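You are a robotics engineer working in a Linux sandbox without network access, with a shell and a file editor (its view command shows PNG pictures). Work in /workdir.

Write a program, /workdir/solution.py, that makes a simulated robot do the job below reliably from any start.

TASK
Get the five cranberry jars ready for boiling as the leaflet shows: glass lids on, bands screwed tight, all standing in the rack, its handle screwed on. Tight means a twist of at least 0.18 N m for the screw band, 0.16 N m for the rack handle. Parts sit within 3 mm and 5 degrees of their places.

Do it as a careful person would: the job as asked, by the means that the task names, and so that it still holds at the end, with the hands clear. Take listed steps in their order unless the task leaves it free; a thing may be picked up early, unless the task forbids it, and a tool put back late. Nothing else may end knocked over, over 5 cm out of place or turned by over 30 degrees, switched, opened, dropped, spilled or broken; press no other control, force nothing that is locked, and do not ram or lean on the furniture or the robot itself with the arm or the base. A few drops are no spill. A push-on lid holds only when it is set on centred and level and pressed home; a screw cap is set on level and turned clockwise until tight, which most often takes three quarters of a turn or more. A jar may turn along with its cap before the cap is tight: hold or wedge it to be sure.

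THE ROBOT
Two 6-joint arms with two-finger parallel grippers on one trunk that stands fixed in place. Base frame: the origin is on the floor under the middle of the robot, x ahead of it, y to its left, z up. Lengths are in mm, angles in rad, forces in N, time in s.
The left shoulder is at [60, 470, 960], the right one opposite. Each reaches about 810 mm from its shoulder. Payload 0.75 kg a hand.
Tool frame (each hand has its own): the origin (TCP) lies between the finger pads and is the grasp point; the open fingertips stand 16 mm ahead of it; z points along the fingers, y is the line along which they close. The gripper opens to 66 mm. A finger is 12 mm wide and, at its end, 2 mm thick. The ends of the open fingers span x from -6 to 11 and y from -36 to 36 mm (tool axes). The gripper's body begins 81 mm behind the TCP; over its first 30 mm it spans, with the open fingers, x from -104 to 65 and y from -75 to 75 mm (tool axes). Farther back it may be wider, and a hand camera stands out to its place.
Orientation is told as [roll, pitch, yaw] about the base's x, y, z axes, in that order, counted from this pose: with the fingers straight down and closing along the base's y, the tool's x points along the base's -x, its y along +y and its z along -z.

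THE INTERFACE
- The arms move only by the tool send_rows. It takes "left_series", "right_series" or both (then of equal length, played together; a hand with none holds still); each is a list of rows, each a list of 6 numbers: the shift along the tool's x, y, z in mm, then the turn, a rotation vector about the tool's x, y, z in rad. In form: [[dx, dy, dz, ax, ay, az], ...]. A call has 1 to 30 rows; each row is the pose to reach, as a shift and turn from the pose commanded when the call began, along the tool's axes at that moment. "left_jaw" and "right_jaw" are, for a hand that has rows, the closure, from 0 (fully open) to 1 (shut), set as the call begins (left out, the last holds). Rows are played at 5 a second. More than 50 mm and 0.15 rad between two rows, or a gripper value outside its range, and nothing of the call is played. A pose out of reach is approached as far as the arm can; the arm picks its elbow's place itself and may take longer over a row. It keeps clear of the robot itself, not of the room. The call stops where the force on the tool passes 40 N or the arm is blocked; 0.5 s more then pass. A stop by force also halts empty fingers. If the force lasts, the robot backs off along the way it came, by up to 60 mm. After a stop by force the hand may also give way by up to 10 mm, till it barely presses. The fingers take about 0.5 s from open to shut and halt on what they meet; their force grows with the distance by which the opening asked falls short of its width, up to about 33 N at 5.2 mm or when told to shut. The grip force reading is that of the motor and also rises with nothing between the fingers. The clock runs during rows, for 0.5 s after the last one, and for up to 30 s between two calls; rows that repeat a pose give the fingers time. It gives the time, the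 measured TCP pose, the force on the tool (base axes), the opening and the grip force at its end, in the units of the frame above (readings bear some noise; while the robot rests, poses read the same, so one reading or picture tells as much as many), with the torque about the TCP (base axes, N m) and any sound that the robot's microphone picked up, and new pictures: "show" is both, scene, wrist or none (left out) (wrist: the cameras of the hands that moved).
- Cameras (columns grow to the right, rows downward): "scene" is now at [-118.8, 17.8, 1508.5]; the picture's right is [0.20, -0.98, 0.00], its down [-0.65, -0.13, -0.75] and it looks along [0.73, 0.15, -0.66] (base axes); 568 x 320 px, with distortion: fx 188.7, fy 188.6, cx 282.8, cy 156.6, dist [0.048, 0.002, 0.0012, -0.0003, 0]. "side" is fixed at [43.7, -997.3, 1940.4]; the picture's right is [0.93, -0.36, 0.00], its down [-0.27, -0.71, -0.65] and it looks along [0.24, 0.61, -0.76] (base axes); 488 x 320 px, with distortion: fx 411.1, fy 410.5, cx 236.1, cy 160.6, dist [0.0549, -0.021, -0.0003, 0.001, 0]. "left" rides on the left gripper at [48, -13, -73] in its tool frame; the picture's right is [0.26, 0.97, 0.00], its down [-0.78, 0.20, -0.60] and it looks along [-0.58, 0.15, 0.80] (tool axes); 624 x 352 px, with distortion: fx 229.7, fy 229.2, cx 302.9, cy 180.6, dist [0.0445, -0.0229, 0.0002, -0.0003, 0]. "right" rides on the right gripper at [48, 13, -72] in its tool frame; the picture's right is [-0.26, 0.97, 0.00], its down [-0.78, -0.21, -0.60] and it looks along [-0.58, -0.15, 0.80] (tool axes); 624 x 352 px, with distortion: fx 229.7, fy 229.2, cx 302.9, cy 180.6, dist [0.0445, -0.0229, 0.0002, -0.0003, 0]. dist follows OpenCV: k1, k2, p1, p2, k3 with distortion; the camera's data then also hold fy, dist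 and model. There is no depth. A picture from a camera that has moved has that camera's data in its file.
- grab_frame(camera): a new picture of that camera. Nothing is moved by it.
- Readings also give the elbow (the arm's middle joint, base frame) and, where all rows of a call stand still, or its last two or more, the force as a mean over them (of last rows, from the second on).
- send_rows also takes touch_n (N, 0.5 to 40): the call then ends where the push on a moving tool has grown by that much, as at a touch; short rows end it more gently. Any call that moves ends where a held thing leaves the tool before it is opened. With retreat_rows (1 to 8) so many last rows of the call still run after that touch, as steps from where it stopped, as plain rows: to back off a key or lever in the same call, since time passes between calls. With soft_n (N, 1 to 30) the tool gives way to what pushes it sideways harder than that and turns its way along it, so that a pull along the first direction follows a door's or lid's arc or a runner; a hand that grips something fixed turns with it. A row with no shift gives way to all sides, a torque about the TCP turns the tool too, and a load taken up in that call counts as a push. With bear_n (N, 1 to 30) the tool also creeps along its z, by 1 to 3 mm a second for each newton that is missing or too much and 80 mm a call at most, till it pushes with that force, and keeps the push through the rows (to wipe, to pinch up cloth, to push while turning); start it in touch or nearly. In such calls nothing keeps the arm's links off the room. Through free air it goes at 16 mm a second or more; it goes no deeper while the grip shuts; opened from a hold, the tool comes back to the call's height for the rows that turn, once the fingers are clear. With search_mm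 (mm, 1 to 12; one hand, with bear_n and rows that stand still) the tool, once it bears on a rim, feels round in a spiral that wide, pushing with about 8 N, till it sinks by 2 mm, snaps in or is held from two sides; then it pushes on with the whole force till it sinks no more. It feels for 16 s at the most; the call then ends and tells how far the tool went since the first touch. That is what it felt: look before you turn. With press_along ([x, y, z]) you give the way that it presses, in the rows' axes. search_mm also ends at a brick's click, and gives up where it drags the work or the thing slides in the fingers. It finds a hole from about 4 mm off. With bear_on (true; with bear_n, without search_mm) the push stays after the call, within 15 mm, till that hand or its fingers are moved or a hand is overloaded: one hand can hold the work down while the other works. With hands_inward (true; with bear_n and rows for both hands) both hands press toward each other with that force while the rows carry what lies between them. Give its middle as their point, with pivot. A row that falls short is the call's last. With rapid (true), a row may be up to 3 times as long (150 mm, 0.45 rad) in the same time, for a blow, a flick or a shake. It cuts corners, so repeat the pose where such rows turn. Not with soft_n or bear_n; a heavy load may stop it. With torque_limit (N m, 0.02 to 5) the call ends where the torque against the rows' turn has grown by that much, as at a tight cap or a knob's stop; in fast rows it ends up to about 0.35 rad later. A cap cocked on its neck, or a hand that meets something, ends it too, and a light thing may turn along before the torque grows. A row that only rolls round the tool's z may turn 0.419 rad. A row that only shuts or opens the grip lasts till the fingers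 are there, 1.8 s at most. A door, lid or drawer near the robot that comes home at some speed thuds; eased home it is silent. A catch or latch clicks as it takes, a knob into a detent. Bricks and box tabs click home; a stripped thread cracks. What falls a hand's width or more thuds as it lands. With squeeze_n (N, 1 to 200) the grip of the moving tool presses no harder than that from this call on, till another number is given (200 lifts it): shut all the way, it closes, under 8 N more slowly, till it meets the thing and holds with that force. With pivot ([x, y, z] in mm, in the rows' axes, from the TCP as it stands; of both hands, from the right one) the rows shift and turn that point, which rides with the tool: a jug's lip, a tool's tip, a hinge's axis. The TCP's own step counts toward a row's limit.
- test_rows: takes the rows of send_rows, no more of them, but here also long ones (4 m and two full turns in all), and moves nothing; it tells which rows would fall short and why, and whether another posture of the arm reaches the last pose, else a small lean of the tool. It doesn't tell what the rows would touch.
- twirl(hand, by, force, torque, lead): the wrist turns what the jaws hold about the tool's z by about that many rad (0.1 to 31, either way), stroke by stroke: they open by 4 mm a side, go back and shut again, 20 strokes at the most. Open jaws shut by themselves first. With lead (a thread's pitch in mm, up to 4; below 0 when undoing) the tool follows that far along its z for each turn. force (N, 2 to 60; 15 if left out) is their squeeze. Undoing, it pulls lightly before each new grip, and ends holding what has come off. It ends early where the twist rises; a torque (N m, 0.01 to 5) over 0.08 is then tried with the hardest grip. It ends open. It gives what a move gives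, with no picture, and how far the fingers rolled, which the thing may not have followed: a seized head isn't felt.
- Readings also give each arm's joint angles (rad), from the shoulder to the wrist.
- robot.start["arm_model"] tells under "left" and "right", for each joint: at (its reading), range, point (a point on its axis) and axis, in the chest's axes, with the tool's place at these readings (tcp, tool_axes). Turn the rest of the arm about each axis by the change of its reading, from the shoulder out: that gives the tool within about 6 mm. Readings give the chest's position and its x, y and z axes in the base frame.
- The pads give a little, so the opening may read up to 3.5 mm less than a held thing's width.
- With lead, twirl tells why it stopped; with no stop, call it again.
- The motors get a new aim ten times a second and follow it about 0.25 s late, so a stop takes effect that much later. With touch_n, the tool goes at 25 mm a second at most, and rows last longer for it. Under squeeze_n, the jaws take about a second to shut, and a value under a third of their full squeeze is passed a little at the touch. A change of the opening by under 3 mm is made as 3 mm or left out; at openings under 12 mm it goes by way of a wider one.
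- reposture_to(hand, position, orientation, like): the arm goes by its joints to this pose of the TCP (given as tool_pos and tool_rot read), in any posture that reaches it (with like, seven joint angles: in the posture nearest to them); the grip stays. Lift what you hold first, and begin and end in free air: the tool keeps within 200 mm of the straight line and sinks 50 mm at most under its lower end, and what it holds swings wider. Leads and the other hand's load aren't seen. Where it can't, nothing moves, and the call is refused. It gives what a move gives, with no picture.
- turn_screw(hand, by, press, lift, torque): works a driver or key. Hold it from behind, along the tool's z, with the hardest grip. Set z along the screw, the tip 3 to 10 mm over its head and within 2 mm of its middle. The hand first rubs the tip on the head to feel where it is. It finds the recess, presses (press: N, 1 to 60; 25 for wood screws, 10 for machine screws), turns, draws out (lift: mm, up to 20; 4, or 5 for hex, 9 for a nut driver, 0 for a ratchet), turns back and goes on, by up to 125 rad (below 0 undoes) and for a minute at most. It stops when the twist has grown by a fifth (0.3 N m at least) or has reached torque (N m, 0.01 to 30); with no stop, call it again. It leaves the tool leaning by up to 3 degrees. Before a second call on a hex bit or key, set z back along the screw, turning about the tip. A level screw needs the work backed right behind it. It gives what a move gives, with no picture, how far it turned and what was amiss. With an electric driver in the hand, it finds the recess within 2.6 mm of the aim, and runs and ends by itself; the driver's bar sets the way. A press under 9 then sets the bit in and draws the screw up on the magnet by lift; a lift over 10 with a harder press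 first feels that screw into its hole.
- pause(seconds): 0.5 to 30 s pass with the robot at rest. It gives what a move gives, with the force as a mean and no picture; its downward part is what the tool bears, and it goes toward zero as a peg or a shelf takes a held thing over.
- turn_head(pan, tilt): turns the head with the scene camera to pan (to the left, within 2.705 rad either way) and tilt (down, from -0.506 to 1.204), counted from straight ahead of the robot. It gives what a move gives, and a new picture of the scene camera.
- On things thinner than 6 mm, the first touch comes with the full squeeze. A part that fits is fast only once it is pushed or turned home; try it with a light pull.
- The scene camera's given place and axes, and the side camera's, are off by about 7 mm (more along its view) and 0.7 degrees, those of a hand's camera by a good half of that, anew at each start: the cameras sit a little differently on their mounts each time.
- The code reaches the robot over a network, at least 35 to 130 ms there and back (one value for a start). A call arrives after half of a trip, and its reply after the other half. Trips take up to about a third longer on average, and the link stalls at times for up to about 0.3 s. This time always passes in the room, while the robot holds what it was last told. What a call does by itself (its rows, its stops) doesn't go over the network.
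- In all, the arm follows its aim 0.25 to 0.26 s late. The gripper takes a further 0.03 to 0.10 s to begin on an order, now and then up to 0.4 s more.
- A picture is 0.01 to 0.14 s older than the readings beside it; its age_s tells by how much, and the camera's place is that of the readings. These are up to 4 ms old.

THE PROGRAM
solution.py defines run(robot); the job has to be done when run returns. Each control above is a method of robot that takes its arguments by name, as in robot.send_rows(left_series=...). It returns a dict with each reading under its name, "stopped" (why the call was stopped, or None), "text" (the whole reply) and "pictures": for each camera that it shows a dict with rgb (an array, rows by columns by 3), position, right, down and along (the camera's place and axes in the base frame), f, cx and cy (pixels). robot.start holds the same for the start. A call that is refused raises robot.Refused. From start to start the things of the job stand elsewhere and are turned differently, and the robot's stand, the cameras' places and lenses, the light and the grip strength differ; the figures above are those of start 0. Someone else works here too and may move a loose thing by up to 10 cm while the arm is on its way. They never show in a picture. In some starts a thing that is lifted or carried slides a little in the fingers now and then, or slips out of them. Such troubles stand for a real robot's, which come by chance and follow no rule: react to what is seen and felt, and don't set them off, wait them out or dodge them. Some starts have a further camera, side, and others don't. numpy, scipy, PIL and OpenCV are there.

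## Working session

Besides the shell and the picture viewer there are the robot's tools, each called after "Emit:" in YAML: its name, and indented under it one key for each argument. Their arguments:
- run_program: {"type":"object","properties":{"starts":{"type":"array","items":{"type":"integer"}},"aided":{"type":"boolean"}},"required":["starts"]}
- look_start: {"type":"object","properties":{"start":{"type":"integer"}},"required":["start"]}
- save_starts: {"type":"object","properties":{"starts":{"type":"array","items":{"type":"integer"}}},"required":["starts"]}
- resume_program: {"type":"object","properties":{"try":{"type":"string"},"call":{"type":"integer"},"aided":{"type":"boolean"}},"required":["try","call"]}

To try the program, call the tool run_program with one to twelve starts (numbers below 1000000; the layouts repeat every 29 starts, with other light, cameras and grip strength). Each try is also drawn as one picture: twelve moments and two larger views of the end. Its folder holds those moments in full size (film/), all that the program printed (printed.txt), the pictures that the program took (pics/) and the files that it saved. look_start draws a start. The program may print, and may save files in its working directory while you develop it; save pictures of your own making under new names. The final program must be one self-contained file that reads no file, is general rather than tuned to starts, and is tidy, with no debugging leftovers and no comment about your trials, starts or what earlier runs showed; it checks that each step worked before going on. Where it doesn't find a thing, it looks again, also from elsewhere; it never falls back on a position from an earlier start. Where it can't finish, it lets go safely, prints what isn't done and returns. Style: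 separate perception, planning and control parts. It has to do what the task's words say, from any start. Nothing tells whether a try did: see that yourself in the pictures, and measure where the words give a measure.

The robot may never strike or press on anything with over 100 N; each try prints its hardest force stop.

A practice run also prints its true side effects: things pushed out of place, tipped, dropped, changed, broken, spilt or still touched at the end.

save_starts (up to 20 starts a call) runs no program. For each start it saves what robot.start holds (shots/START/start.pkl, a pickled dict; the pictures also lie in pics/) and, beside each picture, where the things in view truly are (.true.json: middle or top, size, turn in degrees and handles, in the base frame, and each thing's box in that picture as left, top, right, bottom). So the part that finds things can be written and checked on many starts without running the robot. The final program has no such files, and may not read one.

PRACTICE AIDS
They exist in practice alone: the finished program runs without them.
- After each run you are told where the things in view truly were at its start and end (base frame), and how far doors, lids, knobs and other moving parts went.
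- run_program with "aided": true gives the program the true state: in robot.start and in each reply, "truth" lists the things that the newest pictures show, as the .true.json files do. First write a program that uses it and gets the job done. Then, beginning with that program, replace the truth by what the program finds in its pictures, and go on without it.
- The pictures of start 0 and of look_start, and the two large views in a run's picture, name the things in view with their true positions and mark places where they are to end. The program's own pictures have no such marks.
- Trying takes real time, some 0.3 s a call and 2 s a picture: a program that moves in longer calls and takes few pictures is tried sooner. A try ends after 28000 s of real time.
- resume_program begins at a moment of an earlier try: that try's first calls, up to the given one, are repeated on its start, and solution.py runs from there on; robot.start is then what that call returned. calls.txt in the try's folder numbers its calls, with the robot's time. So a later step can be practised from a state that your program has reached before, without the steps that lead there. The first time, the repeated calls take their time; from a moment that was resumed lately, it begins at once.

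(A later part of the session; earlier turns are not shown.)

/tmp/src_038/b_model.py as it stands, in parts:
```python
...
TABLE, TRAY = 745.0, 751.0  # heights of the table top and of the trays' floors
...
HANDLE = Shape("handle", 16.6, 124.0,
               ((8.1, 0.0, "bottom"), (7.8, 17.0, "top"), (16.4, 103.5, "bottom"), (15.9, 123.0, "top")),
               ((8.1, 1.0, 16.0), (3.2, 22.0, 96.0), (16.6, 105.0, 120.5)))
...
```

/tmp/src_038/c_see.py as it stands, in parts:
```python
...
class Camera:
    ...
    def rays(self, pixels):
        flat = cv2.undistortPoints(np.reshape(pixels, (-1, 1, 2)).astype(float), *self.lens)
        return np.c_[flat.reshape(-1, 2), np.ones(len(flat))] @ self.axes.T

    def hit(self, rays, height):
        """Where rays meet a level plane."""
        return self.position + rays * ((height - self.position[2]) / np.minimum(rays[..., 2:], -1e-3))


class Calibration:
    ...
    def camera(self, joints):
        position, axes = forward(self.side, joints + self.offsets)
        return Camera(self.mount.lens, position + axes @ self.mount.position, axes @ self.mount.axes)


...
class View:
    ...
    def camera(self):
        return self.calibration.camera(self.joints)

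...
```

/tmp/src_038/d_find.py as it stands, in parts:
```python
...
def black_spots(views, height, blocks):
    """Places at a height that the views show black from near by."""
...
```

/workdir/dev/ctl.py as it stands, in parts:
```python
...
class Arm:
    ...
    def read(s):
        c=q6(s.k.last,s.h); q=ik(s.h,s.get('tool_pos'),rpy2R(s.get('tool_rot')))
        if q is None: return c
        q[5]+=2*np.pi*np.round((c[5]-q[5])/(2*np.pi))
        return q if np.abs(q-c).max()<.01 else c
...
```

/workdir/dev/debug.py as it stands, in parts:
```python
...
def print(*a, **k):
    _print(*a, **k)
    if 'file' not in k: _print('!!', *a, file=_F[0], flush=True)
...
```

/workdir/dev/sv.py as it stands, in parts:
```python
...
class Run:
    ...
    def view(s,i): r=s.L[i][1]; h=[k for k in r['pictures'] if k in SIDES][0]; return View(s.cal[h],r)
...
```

View /workdir/view/a.png

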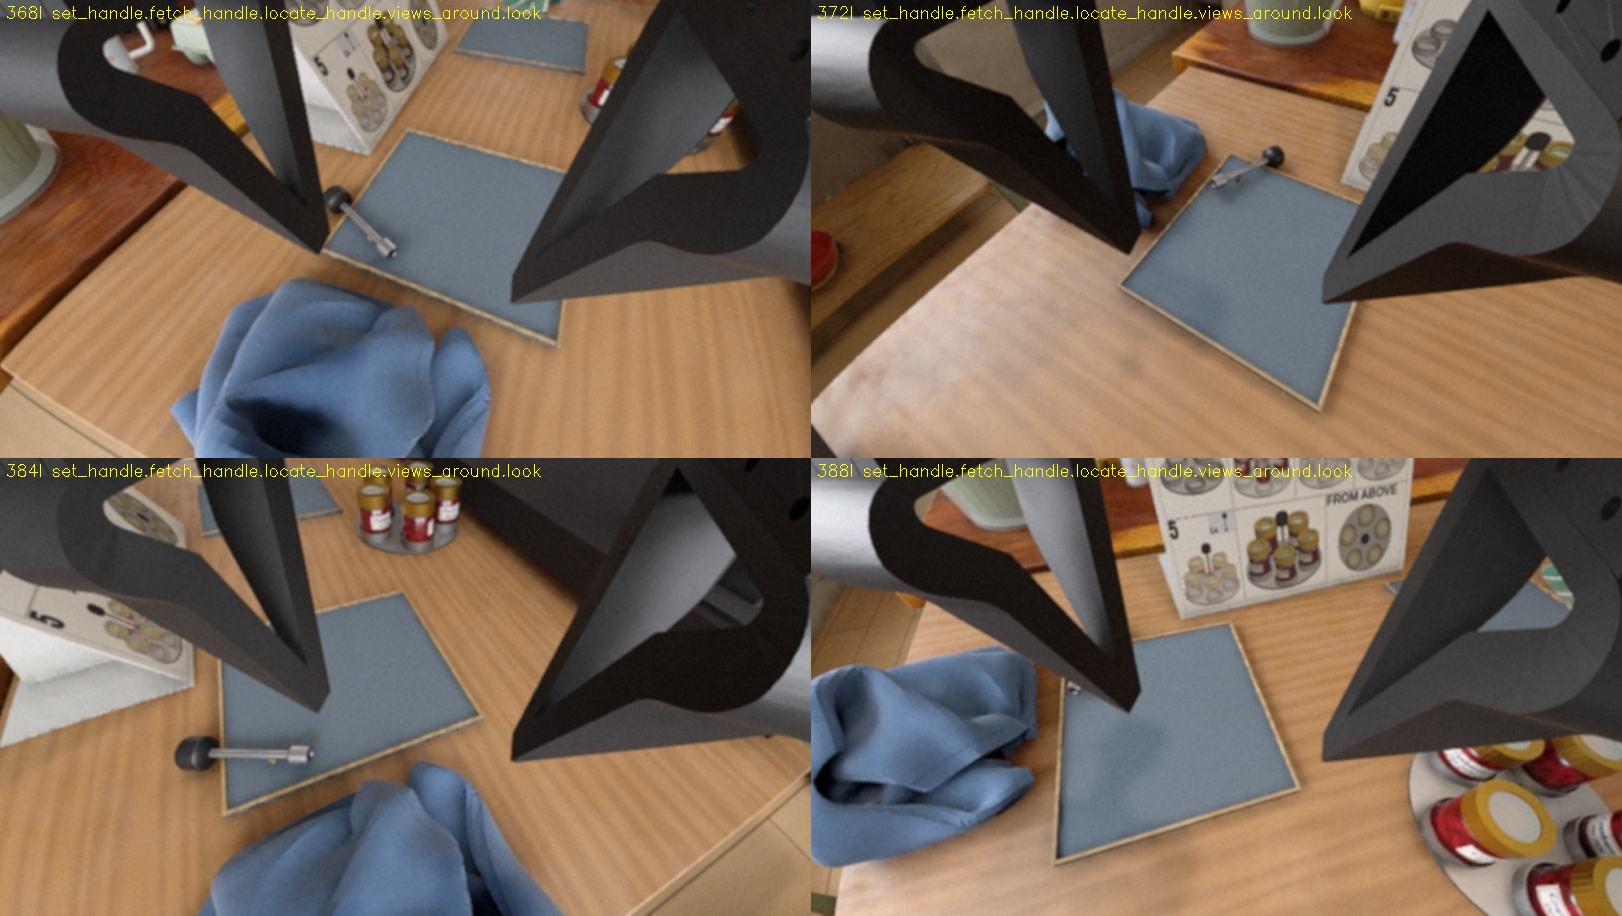

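```bash
cd /workdir && cat src/b_model.py && cat src/e_world.py && cat dev/ds.py
```

```text
# ======================================================================================
# Model: the robot and the things
# ======================================================================================

X, Y, UP = np.eye(3)
FLAT = np.array([1.0, 1.0, 0.0])
SIDES = ("left", "right")
OUTWARD = {"left": 1.0, "right": -1.0}  # sign of y on each arm's side
OTHER = {"left": "right", "right": "left"}
SHOULDER = {side: np.array([60.0, 470.0 * OUTWARD[side], 960.0]) for side in SIDES}
UPPER_ARM = np.array([60.0, 0.0, 300.0])
FOREARM, HAND = 300.0, 200.0
FINGERTIP = np.array([3.8, 0.0, 15.2])  # midway between the fingertips, in the tool frame

TABLE, TRAY = 745.0, 751.0  # heights of the table top and of the trays' floors
WORKSPACE = (np.array([175.0, -480.0]), np.array([680.0, 640.0]))

# A round thing: its size, the circles that show as edges (radius, height over the foot, which
# part of the circle shows) and the walls that show as silhouettes (radius, from, to).
Shape = namedtuple("Shape", "name radius height rings walls")
JAR = Shape("jar", 27.0, 68.0,
            ((24.4, 68.0, "far"), (21.3, 68.0, "near"), (24.4, 54.2, "all"), (27.0, 45.5, "facing"),
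             (26.3, 2.0, "facing")),
            ((27.0, 4.0, 45.0),))
LID = Shape("lid", 24.7, 12.8, ((24.5, 12.8, "all"),), ())
UPTURNED = Shape("upturned lid", 24.7, 12.8, ((24.4, 6.8, "all"), (19.0, 12.8, "all")), ())
BAND = Shape("band", 28.3, 19.5, ((28.3, 19.5, "all"), (18.5, 19.4, "all"), (28.1, 0.0, "facing")),
             ((28.2, 2.0, 18.0),))
WELL = Shape("well", 30.3, 21.0, ((30.3, 20.7, "all"), (28.0, 4.5, "far"), (30.0, 3.5, "facing")), ())
RACK = Shape("rack", 104.0, 21.0, ((104.0, 3.5, "all"), (11.0, 3.5, "facing")), ())
HANDLE = Shape("handle", 16.6, 124.0,
               ((8.1, 0.0, "bottom"), (7.8, 17.0, "top"), (16.4, 103.5, "bottom"), (15.9, 123.0, "top")),
               ((8.1, 1.0, 16.0), (3.2, 22.0, 96.0), (16.6, 105.0, 120.5)))
ROD_MIDDLE, KNOB = 50.0, 112.0  # from the mouth of the handle's socket to the middles of its rod and its knob
WELL_CIRCLE = 71.5  # distance of the wells from the rack's stud

# What is uppermost in a well at each stage of the work, and its foot's height over the rack's.
EMPTY, FILLED, COVERED, BANDED, TIGHT = range(5)
STAGES = ((WELL, 0.0), (JAR, 4.0), (LID, 66.0), (BAND, 66.0), (BAND, 61.0))


@dataclass(eq=False)
class Thing:
    """A thing as it was last seen. The handle's foot is the mouth of its socket."""
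    shape: Shape
    foot: np.ndarray
    axis: np.ndarray = field(default_factory=UP.copy)
    yaw: float = 0.0
    stages: tuple = (EMPTY,) * 5  # of the rack's wells
    match: float = 0.0  # the share of its outline that the pictures confirmed

    def at(self, height):
        return self.foot + height * self.axis

    def part(self, well, stage=None):
        """Of the rack: the uppermost part in a well, now or at a given stage."""
        shape, height = STAGES[self.stages[well] if stage is None else stage]
        out = heading(self.yaw + 0.4 * np.pi * well)
        return Thing(shape, self.at(height) + WELL_CIRCLE * (out - self.axis * (out @ self.axis)), self.axis)

    def jars(self, but=None):
        """Of the rack: the jars that stand in it."""
        return [self.part(well, FILLED) for well in range(5) if self.stages[well] != EMPTY and well != but]

    def in_frame(self, position, axes):
        return replace(self, foot=(self.foot - position) @ axes, axis=self.axis @ axes)

    def from_frame(self, position, axes):
        return replace(self, foot=position + axes @ self.foot, axis=axes @ self.axis)


def unit(vector):
    return vector / (np.linalg.norm(vector, axis=-1, keepdims=True) + 1e-12)


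def turn(rotation_vector):
    return Rotation.from_rotvec(rotation_vector).as_matrix()


def turn_of(matrix):
    return Rotation.from_matrix(matrix).as_rotvec()


def heading(angle):
    return np.array([np.cos(angle), np.sin(angle), 0.0])


def bearing(vector):
    return float(np.arctan2(vector[1], vector[0]))


def gap(a, b):
    """Distance between two points, seen from above."""
    return float(np.hypot(a[0] - b[0], a[1] - b[1]))


def wrap(angle, period=2 * np.pi):
    return (angle + period / 2) % period - period / 2


def fingers_down(yaw, lean=0.0, toward=0.0):
    """Tool axes for fingers that point down, leaning by `lean` to the compass angle `toward`."""
    return turn(-lean * heading(toward + np.pi / 2)) @ turn(yaw * UP) @ np.diag([-1.0, 1.0, -1.0])


def chain(side, joints):
    """TCP, tool axes, and a point on each joint's axis with its direction."""
    spin = -OUTWARD[side]
    local = np.array([spin * UP, Y, Y, spin * UP, Y, spin * UP])
    frames = [np.eye(3)]
    for step in turn(local * np.asarray(joints)[:, None]):
        frames.append(frames[-1] @ step)
    elbow = SHOULDER[side] + frames[2] @ UPPER_ARM
    wrist = elbow + FOREARM * frames[3][:, 2]
    points = np.array([SHOULDER[side], SHOULDER[side], elbow, wrist, wrist, wrist])
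    axes = np.array([frame @ axis for frame, axis in zip(frames, local)])
    return wrist + HAND * frames[6][:, 2], frames[6], points, axes


def forward(side, joints):
    return chain(side, joints)[:2]


def jacobian(side, joints, point):
    """How a point that rides with the tool moves with each joint (3 x 6)."""
    _, _, points, axes = chain(side, joints)
    return np.cross(axes, point - points).T


def inverse(side, position, axes):
    """Joint angles for a tool pose; the arm is stretched toward a pose that is out of reach."""
    spin, upper = -OUTWARD[side], np.linalg.norm(UPPER_ARM)
    wrist = position - HAND * axes[:, 2] - SHOULDER[side]
    span = min(np.linalg.norm(wrist), upper + FOREARM - 0.5)
    crank = np.arctan2(UPPER_ARM[0], UPPER_ARM[2])
    lift = (np.arctan2(np.hypot(wrist[0], wrist[1]), wrist[2]) - crank
            - np.arccos((upper ** 2 + span ** 2 - FOREARM ** 2) / (2 * upper * span)))
    elbow = np.pi + crank - np.arccos((upper ** 2 + FOREARM ** 2 - span ** 2) / (2 * upper * FOREARM))
    rest = (turn(bearing(wrist) * UP) @ turn((lift + elbow) * Y)).T @ axes
    return np.array([spin * bearing(wrist), lift, elbow, spin * np.arctan2(rest[1, 2], rest[0, 2]),
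                     np.arccos(np.clip(rest[2, 2], -1, 1)), spin * np.arctan2(rest[2, 1], -rest[2, 0])])


def read_pose(reply, side):
    axes = Rotation.from_euler("xyz", reply[side + "_tool_rot"]).as_matrix() @ fingers_down(0.0)
    return np.array(reply[side + "_tool_pos"], float), axes


def read_joints(reply, side):
    """The motors' angles, taken from the tool's pose where they agree, as that has more digits."""
    coarse = np.delete(np.array(reply[side + "_joint angles"], float), 2)
    fine = coarse + wrap(inverse(side, *read_pose(reply, side)) - coarse)
    return fine if np.abs(fine - coarse).max() < 0.01 else coarse




class World:
    """What is known of the things: the loose parts, the handle, and the rack with its contents."""

    def __init__(self):
        self.loose, self.handle, self.rack = [], None, None
        self.excess = {side: [0.0] for side in SIDES}  # by how much each arm measured the jars in the rack too high

    def floor(self, side):
        """The height that the table has under the rack, as that arm measures it."""
        return TABLE + np.mean(self.excess[side])

    def rack_for(self, side):
        """The rack, standing level at the height that suits that arm."""
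        return replace(self.rack, foot=self.rack.foot * FLAT + self.floor(side) * UP, axis=UP)

    def survey(self, views):
        """Calibrate both arms on these views, and take in the things on which several agree."""
        fixes = [fix for view in views for thing in detect(view, (JAR, LID, BAND)) + [find_rack(view, (EMPTY,) * 5)]
                 if thing is not None for fix in fixes_of(view, thing)]
        calibrations = {view.calibration.side: view.calibration for view in views}
        calibrate_joints([calibrations[side] for side in SIDES], fixes)
        racks = [find_rack(view, (EMPTY,) * 5, 0.3) for view in dict.fromkeys(fix.view for fix in fixes if fix.shape is WELL)]
        self.rack = max((rack for rack in racks if rack is not None), key=lambda rack: rack.match, default=None)
        places = [fix.view.camera.hit(fix.view.camera.axes @ fix.local, fix.height) for fix in fixes]
        groups = [(fix.shape, [there for other, there in zip(fixes, places) if other.shape is fix.shape and gap(here, there) < 8])
                  for fix, here in zip(fixes, places) if fix.shape is not WELL]
        for shape, group in sorted(groups, key=lambda entry: -len(entry[1])):
            foot = np.mean(group, axis=0) * FLAT + TRAY * UP
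            if len(group) > 1 and not self.on_rack(foot) and all(gap(foot, thing.foot) > 35 for thing in self.loose):
                self.loose.append(Thing(shape, foot))
        self.seek_handle(views)

    def on_rack(self, point):
        return self.rack is not None and gap(point, self.rack.foot) < RACK.radius

    def jars(self, but=None):
        """All jars, as they may hide other things."""
        return [thing for thing in self.loose if thing.shape is JAR and thing is not but] + (self.rack.jars() if self.rack else [])

    def seek_handle(self, views):
        self.handle = find_handle(views, self.loose + (self.rack.jars() if self.rack else []), self.handle)
        return self.handle

    def notice(self, view):
        """Take in the loose parts that a view shows from near by."""
        for thing in detect(view, (JAR, LID, UPTURNED, BAND), 0.6):
            if self.on_rack(thing.foot) or not view.near(thing.foot):
                continue
            known = next((other for other in self.loose if gap(other.foot, thing.foot) < 35), None)
            if known is None and view.shows(thing.at(thing.shape.height)[None], self.jars())[0]:
                self.loose.append(Thing(thing.shape, thing.foot * FLAT + TRAY * UP))
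            elif known is not None and known.shape is thing.shape and gap(known.foot, thing.foot) > 8:
                known.foot = thing.foot * FLAT + TRAY * UP

    def measure(self, view, thing):
        """A loose part as a close view shows it, standing on tray or table; None if it is gone."""
        blocks = self.jars(but=thing)
        fit = track([view], thing, spread([4, 4, 4], 0.015), blocks=blocks, least=0.4)
        if not looks_right(view, fit):
            return None
        floor = min((TABLE, TRAY), key=lambda height: abs(height - fit.foot[2]))
        if abs(fit.foot[2] - floor) > 5:
            return fit
        top = view.camera.hit(fit.at(thing.shape.height) - view.camera.position, floor + thing.shape.height)
        return track([view], Thing(thing.shape, top - thing.shape.height * UP), spread([1, 1, 0]), (), blocks)

    def follow_rack(self, view):
        """Update the rack's place from a view; False if the view does not show it."""
        fit = track([view], self.rack_for(view.calibration.side), spread([3, 3, 1.1], 0.006, 0.03), least=0.12)
        if not looks_right(view, fit):
            fit = find_rack(view, self.rack.stages, 0.3)
        self.rack = fit or self.rack
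        return fit is not None

    def advance(self, well, stage):
        self.rack.stages = self.rack.stages[:well] + (stage,) + self.rack.stages[well + 1:]

    def obstacles(self, but=None):
        """Upright cylinders (x, y, radius, top) round all things but one, or all but one well."""
        things = [thing for thing in self.loose if thing is not but]
        if self.rack is not None:
            things += [self.rack.part(well) for well in range(5) if well != but]
        cylinders = [[*thing.foot[:2], max(thing.shape.radius, 27), thing.foot[2] + thing.shape.height] for thing in things]
        if self.handle is not None and self.handle is not but:
            cylinders += [[*self.handle.at(z)[:2], radius, self.handle.at(z)[2] + radius]
                          for z, radius in ((10, 12), (35, 10), (55, 10), (80, 10), (KNOB, 19))]
        return np.array(cylinders).reshape(-1, 4)

    def measure_part(self, view, well, stage, modes):
        """The uppermost part that a well holds at a stage, as a view shows it; None if it does not."""
        side = view.calibration.side
        fit = track([view], self.rack_for(side).part(well, stage), modes, (3, 1.5), self.rack.jars(but=well), least=0.4)
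        if not looks_right(view, fit):
            return None
        excess = fit.foot[2] - TABLE - STAGES[stage][1]
        if stage == FILLED and abs(excess) < 5:
            self.excess[side].append(excess)
        return fit

    def measure_seat(self, view, well, stage):
        """Where the part of a stage has to sit, from what a view shows below it; None if it does not."""
        if stage == FILLED:
            below = self.rack.part(well) if self.follow_rack(view) else None
        else:
            below = self.measure_part(view, well, stage - 1, spread([2.5, 2.5, 1.3 if stage == COVERED else 0.5]))
        return None if below is None else below.foot * FLAT + (self.floor(view.calibration.side) + STAGES[stage][1]) * UP


def measure_held(views, held):
    """A thing in the hand as the views show it. The pads keep it in their middle, but it may slide and pivot."""
    modes = np.diag([2.5, 0.5, 2.0, 0.012, 0.04, 0.0])[:5]
    fit = track(views, held, modes, in_hand=True, least=0.25)
    return fit if fit is not None and fit.match > 0.3 else held


def measure_offered(view, handle, pinch, hinge):
    """The handle that the other hand holds out. It may have slid, and pivoted about the line between that hand's pads."""
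    pivot = np.r_[np.cross(hinge, handle.at(HANDLE.height) - pinch), hinge]
    modes = np.vstack([spread([2.0, 2.0, 2.0], 0.01, 0.01), 0.08 * pivot, np.r_[3 * handle.axis, 0, 0, 0]])
    fits = [track([view], replace(handle, foot=pinch + turned @ (handle.foot - pinch), axis=turned @ handle.axis), modes)
            for turned in (turn(angle * hinge) for angle in (0.0, -0.2, 0.2, -0.4, 0.4, -0.6, 0.6))]
    return max((fit for fit in fits if fit is not None and fit.match > 0.25), key=lambda fit: fit.match, default=handle)


def blue_tint(view, pixels):
    """How much bluer than the grey fingers a view is at these pixels."""
    here, fingers = ((colours[:, 2] - colours[:, 0]) / (colours.mean(1) + 5)
                     for colours in (sample(view.colour, pixels), view.colour[view.free == 0]))
    return here - np.median(fingers)


def socket_meets_cloth(views, handle):
    """Whether the blue cloth shows round the socket of the lying handle."""
    across = unit(np.cross(handle.axis, UP))
    points = np.array([handle.at(height) + aside * across for height in range(-8, 18, 2) for aside in range(-14, 15, 2)])
    return np.mean([blue_tint(view, view.camera.project(points)) > 0.46 for view in views]) > 0.08


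def cloth_hangs_from(view, point):
    """Whether a level view shows the blue cloth under a point."""
    across = unit(np.cross(point - view.camera.position, UP))
    points = np.array([point + aside * across - drop * UP for drop in range(10, 36, 3) for aside in range(-18, 19, 3)])
    return np.mean(blue_tint(view, view.camera.project(points)) > 0.3) > 0.2


def sits_right(part, seat):
    """Whether a part that was seen stands level on its seat."""
    return part is not None and gap(part.foot, seat) < 4.5 and -5.5 < part.foot[2] - seat[2] < 3.5 and part.axis[2] > np.cos(0.1)
# datasets of views with truth from aided runs; calibrations from the logged survey
exec(open('/workdir/dev/load.py').read())
import os
def calibs(run):
    f=f'/workdir/runs/{run}/cal.pkl'; L=log(run); cal={s:Calibration(s,L[0][1]) for s in SIDES}
    if os.path.exists(f):
        for s,(p,a,o) in pickle.load(open(f,'rb')).items(): cal[s].mount=Camera(cal[s].mount.lens,p,a); cal[s].offsets=o
        return L,cal
    views=[]
    for s in ('right','left'):
        R=[r for t,r in L if t=='survey.look' and s in r['pictures']][:5]
        calibrate_mount(cal[s],[View(cal[s],r) for r in R]); views+=[View(cal[s],r) for r in R]
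    World().survey(views)
    pickle.dump({s:(c.mount.position,c.mount.axes,c.offsets) for s,c in cal.items()},open(f,'wb')); return L,cal
def shape_of(t): return {'jar':JAR,'lid':LID,'band':BAND,'rack':RACK}[t['name'].split()[-1]]
def true_thing(t,off):
    s=shape_of(t); h={'jar':34,'lid':6.3,'band':10,'rack':11}[s.name]
    return Thing(s,np.array([t['centre'][0]+off[0],t['centre'][1]+off[1],t['centre'][2]-h+off[2]]))
```

```bash
cd /workdir && cat src/c_see.py
```

```text
# ======================================================================================
# Perception: pictures, edges and the fitting of outlines
# ======================================================================================

class Camera:
    """A pinhole camera with lens distortion. The columns of `axes` are right, down and along."""

    def __init__(self, lens, position, axes):
        self.matrix, self.distortion = self.lens = lens
        self.position, self.axes = position, axes

    def project(self, points):
        local = (points - self.position) @ self.axes
        x, y = np.moveaxis(local[..., :2] / np.maximum(local[..., 2:], 1e-3), -1, 0)
        k1, k2, p1, p2, k3 = self.distortion
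        r2 = np.minimum(x * x + y * y, 3.2)
        radial = 1 + r2 * (k1 + r2 * (k2 + r2 * k3))
        bent = np.stack([x * radial + 2 * p1 * x * y + p2 * (r2 + 2 * x * x),
                         y * radial + 2 * p2 * x * y + p1 * (r2 + 2 * y * y)], -1)
        return bent * np.diag(self.matrix)[:2] + self.matrix[:2, 2]

    def rays(self, pixels):
        flat = cv2.undistortPoints(np.reshape(pixels, (-1, 1, 2)).astype(float), *self.lens)
        return np.c_[flat.reshape(-1, 2), np.ones(len(flat))] @ self.axes.T

    def hit(self, rays, height):
        """Where rays meet a level plane."""
        return self.position + rays * ((height - self.position[2]) / np.minimum(rays[..., 2:], -1e-3))


class Calibration:
    """What is known of one arm: its camera's place on the hand and the errors of its joints."""

    def __init__(self, side, start):
        picture = start["pictures"][side]
        position, axes = read_pose(start, side)
        u, _, vt = np.linalg.svd(np.array([picture["right"], picture["down"], picture["along"]]).T)
        matrix = np.array([[picture["f"], 0, picture["cx"]],
                           [0, picture.get("fy", picture["f"]), picture["cy"]], [0, 0, 1.0]])
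        lens = matrix, np.array(picture.get("dist", np.zeros(5)), float)
        self.side = side
        self.mount = Camera(lens, axes.T @ (picture["position"] - position), axes.T @ u @ vt)
        self.offsets = np.zeros(6)

    def camera(self, joints):
        position, axes = forward(self.side, joints + self.offsets)
        return Camera(self.mount.lens, position + axes @ self.mount.position, axes @ self.mount.axes)


def sample(image, pixels):
    """Interpolated values of an image at any array of pixels."""
    flat = np.asarray(pixels, np.float32).reshape(-1, 2)
    padded = np.concatenate([flat, np.zeros((1024 - len(flat) % 1024, 2), np.float32)])
    values = cv2.remap(image, padded.reshape(-1, 1024, 2), None, cv2.INTER_LINEAR)
    return values.reshape(len(padded), -1)[:len(flat)].reshape(*pixels.shape[:-1], values[0, 0].size)


def finger_lines(opening):
    """The straight edges of both fingers that a hand camera sees: tip, inner and outer edge."""
    half = opening / 2
    lines = np.array([[[7.2, half, 15.2], [0.5, half, 15.2]],
                      [[-1.9, half, 12.7], [-23.5, half + 5.7, -50.0]],
                      [[9.12, half + 1.32, 13.2], [17.1, half + 17.0, -25.0]]])
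    return lines, lines * [1, -1, 1]


class View:
    """A hand camera's picture with its colour gradients and the arm's state when it was taken."""

    def __init__(self, calibration, reply, held=None):
        side = calibration.side
        self.calibration, self.held = calibration, held
        self.joints, self.opening = read_joints(reply, side), reply[side + "_grip_width"]
        self.colour = cv2.GaussianBlur(reply["pictures"][side]["rgb"].astype(np.float32), (0, 0), 0.8)
        noise = 2 * np.sqrt(cv2.GaussianBlur(self.colour.mean(2), (0, 0), 6) + 4)[..., None]
        self.gx = cv2.Sobel(self.colour, -1, 1, 0, scale=1 / 8) / noise
        self.gy = cv2.Sobel(self.colour, -1, 0, 1, scale=1 / 8) / noise
        xx, yy, xy = ((a * b).sum(2) for a, b in ((self.gx,) * 2, (self.gy,) * 2, (self.gx, self.gy)))
        self.strength = np.sqrt(xx + yy)
        self.grain = {0: np.dstack([xx - yy, 2 * xy]) / (xx + yy + 0.35 ** 2)[..., None]}
        self.free = self.unmasked()

    @property
    def camera(self):
        return self.calibration.camera(self.joints)

    @property
    def tool(self):
        return forward(self.calibration.side, self.joints + self.calibration.offsets)

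    def unmasked(self):
        """The pixels that the fingers leave free."""
        free = np.zeros(self.strength.shape, np.uint8)
        free[3:-3, 3:-3] = 1
        for _, inner, outer in finger_lines(self.opening):
            (a, b), (c, d) = (self.calibration.mount.project(line) for line in (inner, outer))
            b, d = a + 4 * (b - a), c + 6 * (d - c)
            finger = [np.array([c, a, b, [d[0], b[1]], d]).astype(np.int32)]
            cv2.fillPoly(free, finger, 0)
            cv2.polylines(free, finger, True, 0, 7)
        return free

    def near(self, points):
        """Which points are close enough to be made out well."""
        return np.linalg.norm(points - self.camera.position, axis=-1) < 440

    def in_picture(self, points, camera):
        """Which points are in the picture and not behind the fingers."""
        ahead = unit(points - camera.position) @ camera.axes[:, 2] > 0.5
        return ahead & (sample(self.free, camera.project(points))[:, 0] > 0)

    def shows(self, points, blocks=()):
        """Which points are in the picture, and hidden neither by the hand and its load nor by `blocks`."""
        camera = self.camera
        seen = self.in_picture(points, camera)
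        for thing in list(blocks) + ([] if self.held is None else [self.held.from_frame(*self.tool)]):
            seen[seen] = ~hidden_by(thing, points[seen], camera.position)
        return seen

    def agreement(self, pixels, normals, blur=0):
        """From -1 to 1: how far the picture has an edge with that normal at each pixel."""
        if blur not in self.grain:
            self.grain[blur] = cv2.GaussianBlur(self.grain[0], (0, 0), blur)
        grain, (nx, ny) = sample(self.grain[blur], pixels), np.moveaxis(normals, -1, 0)
        return grain[..., 0] * (nx * nx - ny * ny) + grain[..., 1] * 2 * nx * ny

    def nearest_edges(self, pixels, normals, reach):
        """For each pixel the way along its normal to the best edge nearby, and that edge's weight."""
        steps = np.arange(-reach - 0.5, reach + 0.6, 0.5)
        probes = pixels[:, None] + steps[:, None] * normals[:, None]
        gx, gy = sample(self.gx, probes), sample(self.gy, probes)
        nx, ny = normals.T[:, :, None, None]
        across = np.linalg.norm(gx * nx + gy * ny, axis=-1)
        along = np.linalg.norm(gx * ny - gy * nx, axis=-1)[:, 1:-1]
        before, here, after = across[:, :-2], across[:, 1:-1], across[:, 2:]
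        peaks = (here >= before) & (here > after) & (here > 1.5 * along)
        weights = peaks * here ** 2 / (here ** 2 + 0.3 ** 2)
        ways = steps[1:-1] + peaks * 0.25 * (before - after) / np.minimum(before - 2 * here + after, -1e-6)
        best = np.arange(len(pixels)), np.argmax(weights * np.sqrt(here) * np.exp(-(ways / reach) ** 2), 1)
        return ways[best], weights[best]

    def edge_rays(self):
        """Rays through the edge pixels, rays one pixel farther along each edge, and weights."""
        angle = 0.5 * np.arctan2(self.grain[0][..., 1], self.grain[0][..., 0])
        slopes = [(500 * np.minimum(self.strength, 30) * part(angle)).astype(np.int16) for part in (np.cos, np.sin)]
        rows, columns = np.nonzero(cv2.Canny(*slopes, 80, 120, L2gradient=True) * self.free)
        pixels, angle = np.c_[columns, rows].astype(float), angle[rows, columns]
        onward = pixels + np.c_[-np.sin(angle), np.cos(angle)]
        weights = np.linalg.norm(self.grain[0][rows, columns], axis=1)
        return self.camera.rays(pixels), self.camera.rays(onward), weights


def hidden_by(thing, points, eye):
    """Which points an upright thing hides from the eye."""
    sight = eye - points
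    low, high = (np.clip((thing.foot[2] + z - points[:, 2]) / sight[:, 2], 0, 1) for z in (0, thing.shape.height))
    closest = ((thing.foot - points) * sight) @ FLAT / (sight ** 2 @ FLAT + 1e-9)
    passing = (points + np.clip(closest, low, high)[:, None] * sight - thing.foot) * FLAT
    return (np.linalg.norm(passing, axis=1) < thing.shape.radius + 1.5) & (high > low)


def unhidden(piece, blocks, eye):
    points, directions = piece
    seen = ~np.any([hidden_by(thing, points, eye) for thing in blocks] + [np.zeros(len(points), bool)], axis=0)
    return points[seen], directions[seen]


def line_points(a, b, spacing):
    count = int(np.linalg.norm(b - a) / spacing) + 2
    return np.linspace(a, b, count), np.tile(unit(b - a), (count, 1))


def outline(thing, eye, spacing=3.5):
    """Points on the edges that a thing shows to the eye, and the edges' directions there."""
    offset = eye - thing.foot
    aside = offset - thing.axis * (offset @ thing.axis)
    front, distance = unit(aside), np.linalg.norm(aside) + 1e-9
    flank = np.cross(thing.axis, front)
    pieces = []
    for radius, height, part in thing.shape.rings:
        if part in ("top", "bottom"):
            part = "all" if (offset @ thing.axis > height) == (part == "top") else "facing"
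        angle = np.linspace(-np.pi, np.pi, int(2 * np.pi * radius / spacing), endpoint=False)[:, None]
        low, high = {"all": (-1, 1), "near": (0, 1), "far": (-1, 0), "facing": (radius / distance, 1)}[part]
        angle = angle[(np.cos(angle[:, 0]) >= low) & (np.cos(angle[:, 0]) <= high)]
        pieces.append((thing.at(height) + radius * (np.cos(angle) * front + np.sin(angle) * flank),
                       np.cos(angle) * flank - np.sin(angle) * front))
    for radius, low, high in thing.shape.walls:
        if distance > 1.3 * radius:
            slant = distance / np.linalg.norm(eye - thing.at(low))
            for angle in np.arccos(radius / distance) * np.array([-1, 1]):
                out = radius * (np.cos(angle) * front + np.sin(angle) * flank)
                pieces.append(line_points(thing.at(low) + out, thing.at(high) + out, spacing / slant))
    if thing.shape is RACK:
        pieces = [unhidden(piece, thing.jars(), eye) for piece in pieces]
        pieces += [unhidden(outline(thing.part(well), eye, spacing), thing.jars(but=well), eye) for well in range(5)]
    return tuple(np.vstack(part) for part in zip(*pieces))


class Sighting:
    """The edge points that one view should show, and how they move there with a rigid motion."""

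    def __init__(self, view, camera, points, directions, share=1.0):
        self.view, self.camera, self.points, self.share = view, camera, points, share
        tangents = unit(camera.project(points + 0.2 * directions) - camera.project(points))
        self.normals = np.c_[tangents[:, 1], -tangents[:, 0]]

    def pixels(self, motion, centre):
        return self.camera.project((self.points - centre) @ turn(motion[3:]).T + centre + motion[:3])

    def linearised(self, motion, centre, modes):
        pixels = self.pixels(motion, centre)
        return pixels, np.stack([self.pixels(motion + 0.01 * mode, centre) - pixels for mode in modes], -1) / 0.01


def search(sightings, centre, modes, blurs, tries):
    """The best weights of the modes for laying the outline on the edges, by random search."""
    random = np.random.default_rng(0)
    models = [sighting.linearised(np.zeros(6), centre, modes) for sighting in sightings]
    trials = random.normal(size=(tries, len(modes)))
    trials[0] = 0
    for blur in np.repeat(blurs, 2):
        scores = sum(sighting.view.agreement(pixels + np.moveaxis(slopes @ trials.T, -1, 0), sighting.normals, blur).sum(1)
                     for sighting, (pixels, slopes) in zip(sightings, models))
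        best = trials[np.argsort(-scores * np.exp(-0.01 * (trials ** 2).sum(1)))[:tries // 20]]
        a, b, c = best[random.integers(len(best), size=(3, tries))]
        trials = a + 0.6 * (b - c) * random.random((tries, 1)) + 0.03 * blur * random.normal(size=a.shape)
        trials[:len(best)] = best
    return trials[0]


def align(sightings, centre, modes, blurs=(), tries=300):
    """The motion (shift, and turn about the centre) that lays outlines on the pictures' edges.

    Each row of `modes` is one standard deviation of that motion. Also gives the share of the
    outline that then lies on an edge.
    """
    weights = search(sightings, centre, modes, blurs, tries) if len(blurs) else np.zeros(len(modes))
    for reach in (3, 2, 1.5):
        rows = []
        for sighting in sightings:
            pixels, slopes = sighting.linearised(weights @ modes, centre, modes)
            rows.append((np.einsum("pc,pck->pk", sighting.normals, slopes),
                         *sighting.view.nearest_edges(pixels, sighting.normals, reach)))
        slopes, ways, trust = (np.concatenate(part) for part in zip(*rows))
        step = np.zeros(len(modes))
        for scale in (reach, reach / 2, 0.8):
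            pull = slopes.T * trust / (1 + ((ways - slopes @ step) / scale) ** 2) ** 2 / 1.5 ** 2
            step = np.linalg.solve(pull @ slopes + np.eye(len(modes)), pull @ ways - weights)
        weights = weights + step
    return weights @ modes, float(np.mean(trust * (np.abs(ways - slopes @ step) < 0.8)))


def spread(shift, tilt=0.0, yaw=0.0):
    """Modes of motion along and about the frame's axes."""
    sizes = np.r_[shift, tilt, tilt, yaw]
    return np.diag(sizes)[sizes > 0]


def sightings_of(views, thing, blocks=(), in_hand=False):
    """What each view should show of a thing. With `in_hand` it is given in the tool frame."""
    sightings = []
    for view in views:
        camera = view.calibration.mount if in_hand else view.camera
        points, directions = outline(thing, camera.position)
        seen = view.in_picture(points, camera) if in_hand else view.shows(points, blocks)
        if seen.sum() > 5:
            sightings.append(Sighting(view, camera, points[seen], directions[seen], seen.mean()))
    return sightings


def track(views, thing, modes, blurs=(3, 1.5), blocks=(), in_hand=False, least=0.3):
    """The thing as the views show it, starting from where it is expected.

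    None if no view shows the share `least` of its outline.
    """
    for stage in (blurs, ()) if len(blurs) else ((),):
        sightings = sightings_of(views, thing, blocks, in_hand)
        if all(sighting.share < least for sighting in sightings):
            return None
        centre = thing.at(thing.shape.height)
        motion, match = align(sightings, centre, modes, stage)
        axis = turn(motion[3:]) @ thing.axis
        foot = centre + motion[:3] - thing.shape.height * axis
        thing = replace(thing, foot=foot, axis=axis, yaw=thing.yaw + motion[5], match=match)
        modes = modes * 0.7
    return thing


def calibrate_mount(calibration, views):
    """Find the camera's true place on the hand from the fingers' edges."""
    mount, sightings = calibration.mount, []
    for view in views:
        pieces = [line_points(*line, 1.2) for finger in finger_lines(view.opening) for line in finger]
        sightings.append(Sighting(view, mount, *(np.vstack(part) for part in zip(*pieces))))
    modes = spread([4.0, 4.0, 4.0], 0.004, 0.004)
    motion, match = align(sightings, mount.position, modes, (8, 5, 3, 2, 1), tries=2000)
    back = turn(motion[3:]).T
    calibration.mount = Camera(mount.lens, mount.position - back @ motion[:3], back @ mount.axes)
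    return match
```

```bash
cd /workdir && cat > dev/t106.py <<'E'
exec(open('/workdir/dev/sv.py').read())
R=Run('038_start213')
for i in (368,372,384):
    v=R.view(i)
    print(i,'knob px->', [v.camera.hit(v.camera.rays(np.array([[624-1-x,352-1-y]])/1.0),TABLE+16.6).round() for x,y in {368:[(338/1.3,200/1.3),(388/1.3,250/1.3)],372:[((1273-811)/1.3,157/1.3)],384:[(195/1.3,(753-458)/1.3),(305/1.3,(753-458)/1.3)]}[i]])
    print('  spots',[s.round() for s in black_spots([v],TRAY+HANDLE.radius,[])])
E
python3 dev/t106.py; cat src/f_plan.py
```

```text
368 knob px-> [array([[699., 364., 762.]]), array([[610., 411., 762.]])]
  spots [array([627., 596., 768.]), array([615., 516., 768.]), array([599., 476., 768.]), array([643., 476., 768.]), array([607., 428., 768.]), array([623., 392., 768.]), array([667., 372., 768.])]
372 knob px-> [array([[703., 363., 762.]])]
  spots [array([539., 488., 768.]), array([603., 396., 768.])]
384 knob px-> [array([[704., 362., 762.]]), array([[607., 411., 762.]])]
  spots [array([607., 516., 768.]), array([639., 476., 768.]), array([603., 476., 768.]), array([559., 480., 768.]), array([611., 432., 768.]), array([623., 392., 768.]), array([511., 564., 768.])]


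# ======================================================================================
# Planning: grasps, places and ways
# ======================================================================================

REACH = 588.0  # from shoulder to wrist, with the elbow still bent
ROLL_LIMIT = 2.95
OPEN = 66.0
STAND_OFF = 48.0  # how far behind a grasp the hand stops to look
RACK_PLACE = np.array([301.0, 5.0, TABLE])  # where both hands reach the wells with nearly upright fingers

# How a thing is held: the fingertips' height over its foot, by how much they may fall short of
# that, and the opening that the jaws then read.
Grip = namedtuple("Grip", "height slack width")
GRIPS = {JAR: Grip(38.0, 8.0, 53.1), LID: Grip(9.0, 3.5, 47.1), BAND: Grip(6.0, 6.0, 54.2), RACK: Grip(3.5, 8.0, 21.0),
         HANDLE: Grip(105.0, 6.0, 32.2), UPTURNED: Grip(1.0, 3.5, 47.1)}
DEEP_GRIP = Grip(3.0, 6.0, 54.2)  # for screwing a band: the fingers widen toward the hand, and so keep it from slipping aside
ROD_GRIPS = [Grip(height, 7.0, 5.8) for height in (50.0, 66.0, 36.0)]  # tried in turn, as a peg or a rim may be in the way
ON_AXIS = FINGERTIP * [0.25, 1, 1]  # where the fingers hold what the wrist is to turn


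def azimuth(side, point):
    return bearing(point - SHOULDER[side])


def nearer_side(point):
    return "left" if point[1] >= 0 else "right"


def parking(side):
    position = np.array([290.0, 440.0 * OUTWARD[side], 1020.0])
    return position, fingers_down(azimuth(side, position))


def lookouts(side):
    """Poses from which a hand camera sees its half of the table, with the wrist turned in many ways."""
    edge = 520.0 if side == "left" else 400.0
    poses = []
    for x, y, z, lean, yaw in ((540, edge, 975, 0, -1.6), (410, 210, 980, 0, 0.2), (420, 40, 950, 0, -0.1),
                               (380, 0, 980, 0.15, 0.9), (390, edge - 230, 1010, 0, 0.7)):
        position = np.array([x, y * OUTWARD[side], z], float)
        toward = azimuth(side, position)
        poses.append((position, fingers_down(toward + yaw * OUTWARD[side], lean, toward)))
    return poses


def view_of(side, point, height=190.0, yaw=0.0):
    """A pose from which the hand camera looks down on a point, past the open fingers."""
    toward = azimuth(side, point)
    position = point * FLAT + (TABLE + height) * UP - 15 * heading(toward + yaw)
    return position, fingers_down(toward + yaw, lean_for(side, position, toward, 0.0), toward)


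def views_near(side, point):
    """Poses for seeking a wide thing that may have been moved from a point. The camera sees little behind the hand."""
    ahead = heading(azimuth(side, point))
    spots = [point + along * ahead + aside * np.cross(UP, ahead)
             for along, aside in ((0, 0), (-130, 0), (-60, 90), (-60, -90), (70, 0))]
    return [view_of(side, np.maximum(spot, [250.0, -np.inf, 0.0]), 230.0) for spot in spots]


def in_reach(side, position, axes, back=STAND_OFF, reach=REACH):
    wrists = position - np.outer([HAND, HAND + back], axes[:, 2])
    return np.linalg.norm(wrists - SHOULDER[side], axis=1).max() <= reach


def lean_for(side, position, toward, back=STAND_OFF, reach=REACH):
    """The least lean of the fingers to a compass angle with which the TCP gets to a position."""
    return next((lean for lean in np.arange(0, 0.8, 0.02)
                 if in_reach(side, position, fingers_down(toward, lean, toward), back, reach)), 0.8)


def hand_points(opening):
    """Points on the outside of the fingers, the camera and the gripper's body, in the tool frame."""
    half = opening / 2
    sections = ((15, half + 3, -2, 9), (-5, half + 10, -8, 13), (-25, half + 17, -15, 17), (-50, half + 32, -24, 24),
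                (-62, 38, 30, 72), (-81, 75, -104, 65))
    return np.array([[x, y * sign, z] for z, y, back, front in sections
                     for x in np.linspace(back, front, 2 + (front - back) // 35) for sign in (-1, 0, 1) if sign or z < -60])


def held_points(held):
    """Points on the outside of a thing in the hand, in the tool frame."""
    across = unit(np.cross(held.axis, Y))
    rim = [np.cos(angle) * across + np.sin(angle) * Y for angle in np.arange(0, 2 * np.pi, np.pi / 6)]
    rings = held.shape.rings + ((held.shape.rings[0][0], 0.0, "all"),)
    return np.array([held.at(height) + radius * out for radius, height, _ in rings for out in rim])


def clearance(points, obstacles):
    """The least distance of points from the cylinders, and from the upright things behind the workspace."""
    beside = np.linalg.norm(points[:, None, :2] - obstacles[:, :2], axis=2) - obstacles[:, 2]
    behind = WORKSPACE[1][0] + 10 + 0.5 * (points[:, 2] - TABLE) - points[:, 0]
    return min(np.maximum(beside, points[:, 2:] - obstacles[:, 3]).min(initial=np.inf), behind.min())


def easiest(side, poses, opening, obstacles):
    """Of the poses in reach, the one that best unites room for the hand with an unstrained wrist."""
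    def strain(pose):
        position, axes = pose
        room = clearance(position + hand_points(opening) @ axes.T, obstacles)
        _, _, _, _, bend, roll = inverse(side, *pose)
        return 1.5 * max(0.0, 12 - room) + 25 * np.arccos(min(1.0, -axes[2, 2])) + 2 * abs(roll) + 40 * max(0.0, 0.6 - bend)

    return min((pose for pose in poses if in_reach(side, *pose, reach=REACH + 6)), key=strain, default=None)


def plan_grasp(side, thing, seat, obstacles):
    """The tool's pose for taking a standing thing such that it can also be set on `seat`."""
    height = GRIPS[thing.shape].height
    point, target = thing.at(height), seat + (height + FINGERTIP[2]) * UP
    least = lean_for(side, target, azimuth(side, seat))
    yaws = azimuth(side, point) + np.linspace(-1.6, 1.6, 33)
    leans = [max(least, lean_for(side, point - fingers_down(yaw) @ FINGERTIP * [1, 1, 0.8], yaw)) for yaw in yaws]
    if thing.shape is UPTURNED:  # aslant, with the camera uppermost: the first third of turning it over
        yaws, leans = azimuth(side, point) + np.linspace(-2.8, 2.8, 29), [-0.62] * 29
    turns = [fingers_down(yaw, lean, yaw) for yaw, lean in zip(yaws, leans)]
    poses = [(point + 3 * abs(np.sin(lean)) * UP - axes @ FINGERTIP, axes) for axes, lean in zip(turns, leans)]
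    return easiest(side, poses, OPEN, obstacles)


def plan_tipping(side, spot):
    """The tool's pose in which a lid that was taken upturned is past standing on its edge, close over a spot."""
    inward = -OUTWARD[side] * 1.92
    axes = fingers_down(inward, 1.25, inward)
    return spot + 44 * UP - axes @ FINGERTIP, axes


def plan_rack_grasp(side, centre):
    """The tool's pose for taking the rack by the collar of its stud."""
    point, toward = centre * FLAT + (TABLE + GRIPS[RACK].height) * UP, azimuth(side, centre)
    axes = fingers_down(toward, lean_for(side, point + FINGERTIP[2] * UP, toward), toward)
    return point - axes @ FINGERTIP, axes


def plan_standing_grasp(side, handle, grip):
    """The tool's pose for taking the standing handle by its knob, as upright as can be."""
    point, toward = handle.at(grip.height), azimuth(side, handle.foot)
    axes = fingers_down(toward, lean_for(side, point + FINGERTIP[2] * UP, toward, 20.0, REACH + 8), toward)
    return point - axes @ ON_AXIS, axes


def plan_rod_grasp(side, handle, grip):
    """The tool's pose for taking the lying handle by its rod, with the camera over the socket."""
    point, toward = handle.at(grip.height) - 7.5 * UP, azimuth(side, handle.foot)
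    yaw = toward + np.clip(wrap(bearing(handle.axis) - toward), -ROLL_LIMIT, ROLL_LIMIT)
    axes = fingers_down(yaw, lean_for(side, point + FINGERTIP[2] * UP, toward), toward)
    return point - axes @ FINGERTIP, axes


def choose_well(rack, stage, thing, side):
    """Jars fill the far wells first, so that none is carried over another; other parts go to the arm's side."""
    wells = [well for well in range(5) if rack.stages[well] == stage - 1]
    if stage == FILLED:
        return max(wells, key=lambda well: gap(rack.part(well).foot, thing.foot))
    return min(wells, key=lambda well: gap(rack.part(well).foot, SHOULDER[side]))


def free_spot(side, obstacles):
    """A place on the bare table, on that arm's side, that is far from all things."""
    spots = [np.array([315.0, y * OUTWARD[side], TABLE]) for y in (210, 250, 290, 330, 370)]
    return max(spots, key=lambda spot: min(70.0, clearance(spot[None], obstacles)))


def upright(held, axes):
    """Tool axes near the given ones in which the held thing stands upright."""
    tilt = np.cross(axes @ held.axis, UP)
    return turn(unit(tilt) * np.arcsin(min(1.0, np.linalg.norm(tilt)))) @ axes


def plan_setting(side, held, seat, obstacles):
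    """The tool's pose for setting the held thing upright on a seat."""
    turns = [upright(held, fingers_down(yaw)) for yaw in azimuth(side, seat) + np.linspace(-1.6, 1.6, 33)]
    return easiest(side, [(seat - axes @ held.foot, axes) for axes in turns], OPEN, obstacles)


def wound_back(side, point):
    """Upright tool axes from which the wrist can roll clockwise for nearly a full turn."""
    return fingers_down(azimuth(side, point) + ROLL_LIMIT - 0.08)


def plan_dangling(held, position, axes):
    """From the pose in which the handle was taken, the pose for holding it up there with its socket downward."""
    handle = held.from_frame(position, axes)
    knob_side = np.sign(handle.axis[1])
    tilted = turn(1.05 * knob_side * X) @ axes
    return handle.foot + [-40.0, -25.0 * knob_side, 150.0] - tilted @ held.foot, tilted


def plan_watching(side, point):
    """The tool's pose from which the hand camera looks level at a point on the other arm's side."""
    position = np.array([480.0, 60.0 * OUTWARD[side], point[2]])
    toward = bearing(point - position)
    return position, fingers_down(toward, 0.95, toward)


def plan_handover(side, held):
    """The tool's pose for offering to the other hand the knob of the handle that it holds by the rod."""
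    inward = -OUTWARD[side] * np.pi / 2
    axes = fingers_down(inward, np.pi / 4, inward) @ turn(np.cross(held.axis, -X))
    return np.array([330.0, -30.0 * OUTWARD[side], 960.0]) - axes @ held.at(KNOB), axes


def plan_knob_grasp(side, handle):
    """The tool's pose for taking the offered handle by its knob, in line with its rod."""
    inward = -OUTWARD[side] * np.pi / 2
    axes = fingers_down(inward, np.pi / 4, inward)
    axes = turn(np.cross(axes[:, 2], -handle.axis)) @ axes
    return handle.at(GRIPS[HANDLE].height) - axes @ ON_AXIS, axes


def joint_line(side, joints, position, axes, step, swing=0.1):
    """Joint angles along a straight way of the tool, in steps of that length and angle at most."""
    start, start_axes = forward(side, joints)
    roll = inverse(side, position, axes)[5]

    def joints_at(share):
        along = unit(start_axes[:, 2] + share * (axes[:, 2] - start_axes[:, 2]))
        across = unit(np.cross(Y, along))
        wrist = start + share * (position - start) - HAND * along - SHOULDER[side]
        wrist *= min(1.0, (REACH + 10) / np.linalg.norm(wrist))
        arm = inverse(side, SHOULDER[side] + wrist + HAND * along, np.c_[across, np.cross(along, across), along])
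        return np.r_[arm[:5], joints[5] + share * (roll - joints[5])]

    count = int(np.linalg.norm(position - start) / step) + 1
    for _ in range(6):
        path = [joints_at(share) for share in np.arange(1, count + 1) / count]
        frames = [start_axes] + [forward(side, pose)[1] for pose in path]
        widest = max(np.linalg.norm(turn_of(a.T @ b)) for a, b in zip(frames, frames[1:]))
        if widest <= swing:
            break
        count = min(int(count * widest / swing) + 1, 150)
    return path


def plan_way(side, joints, position, axes, points, obstacles, step):
    """Joint angles that take the tool up, across and down, with its `points` clear of all things."""
    height = -np.inf
    for pose in joint_line(side, joints, position, axes, 10.0, 0.08):
        tcp, turned = forward(side, pose)
        offsets = points @ turned.T
        near = np.linalg.norm((tcp + offsets)[:, None, :2] - obstacles[:, :2], axis=2) < obstacles[:, 2] + 12
        floor = np.where(near, obstacles[:, 3] + 15, 0).max(axis=1, initial=TRAY + 28)
        height = max(height, (floor - offsets[:, 2]).max())
    start, start_axes = forward(side, joints)
    path = [joints]
    if start[2] < height - 2:
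        path += joint_line(side, joints, start * FLAT + height * UP, start_axes, 20.0)
        path += path[-1:]
    path += joint_line(side, path[-1], position * FLAT + max(height, position[2]) * UP, axes, step)
    if position[2] < height - 2:
        path += path[-1:] + joint_line(side, path[-1], position, axes, 20.0)
    return path[1:]


def probing_pattern(spacing):
    """Offsets at which to try a part that has not sunk in, nearest first. None stands for the best one so far."""
    inner, outer = ([radius * heading(angle) for angle in np.arange(count) * 2 * np.pi / count]
                    for radius, count in ((spacing, 6), (2 * spacing, 8)))
    return [np.zeros(3)] * 4 + inner + [None] * 2 + outer + [None] * 2
```

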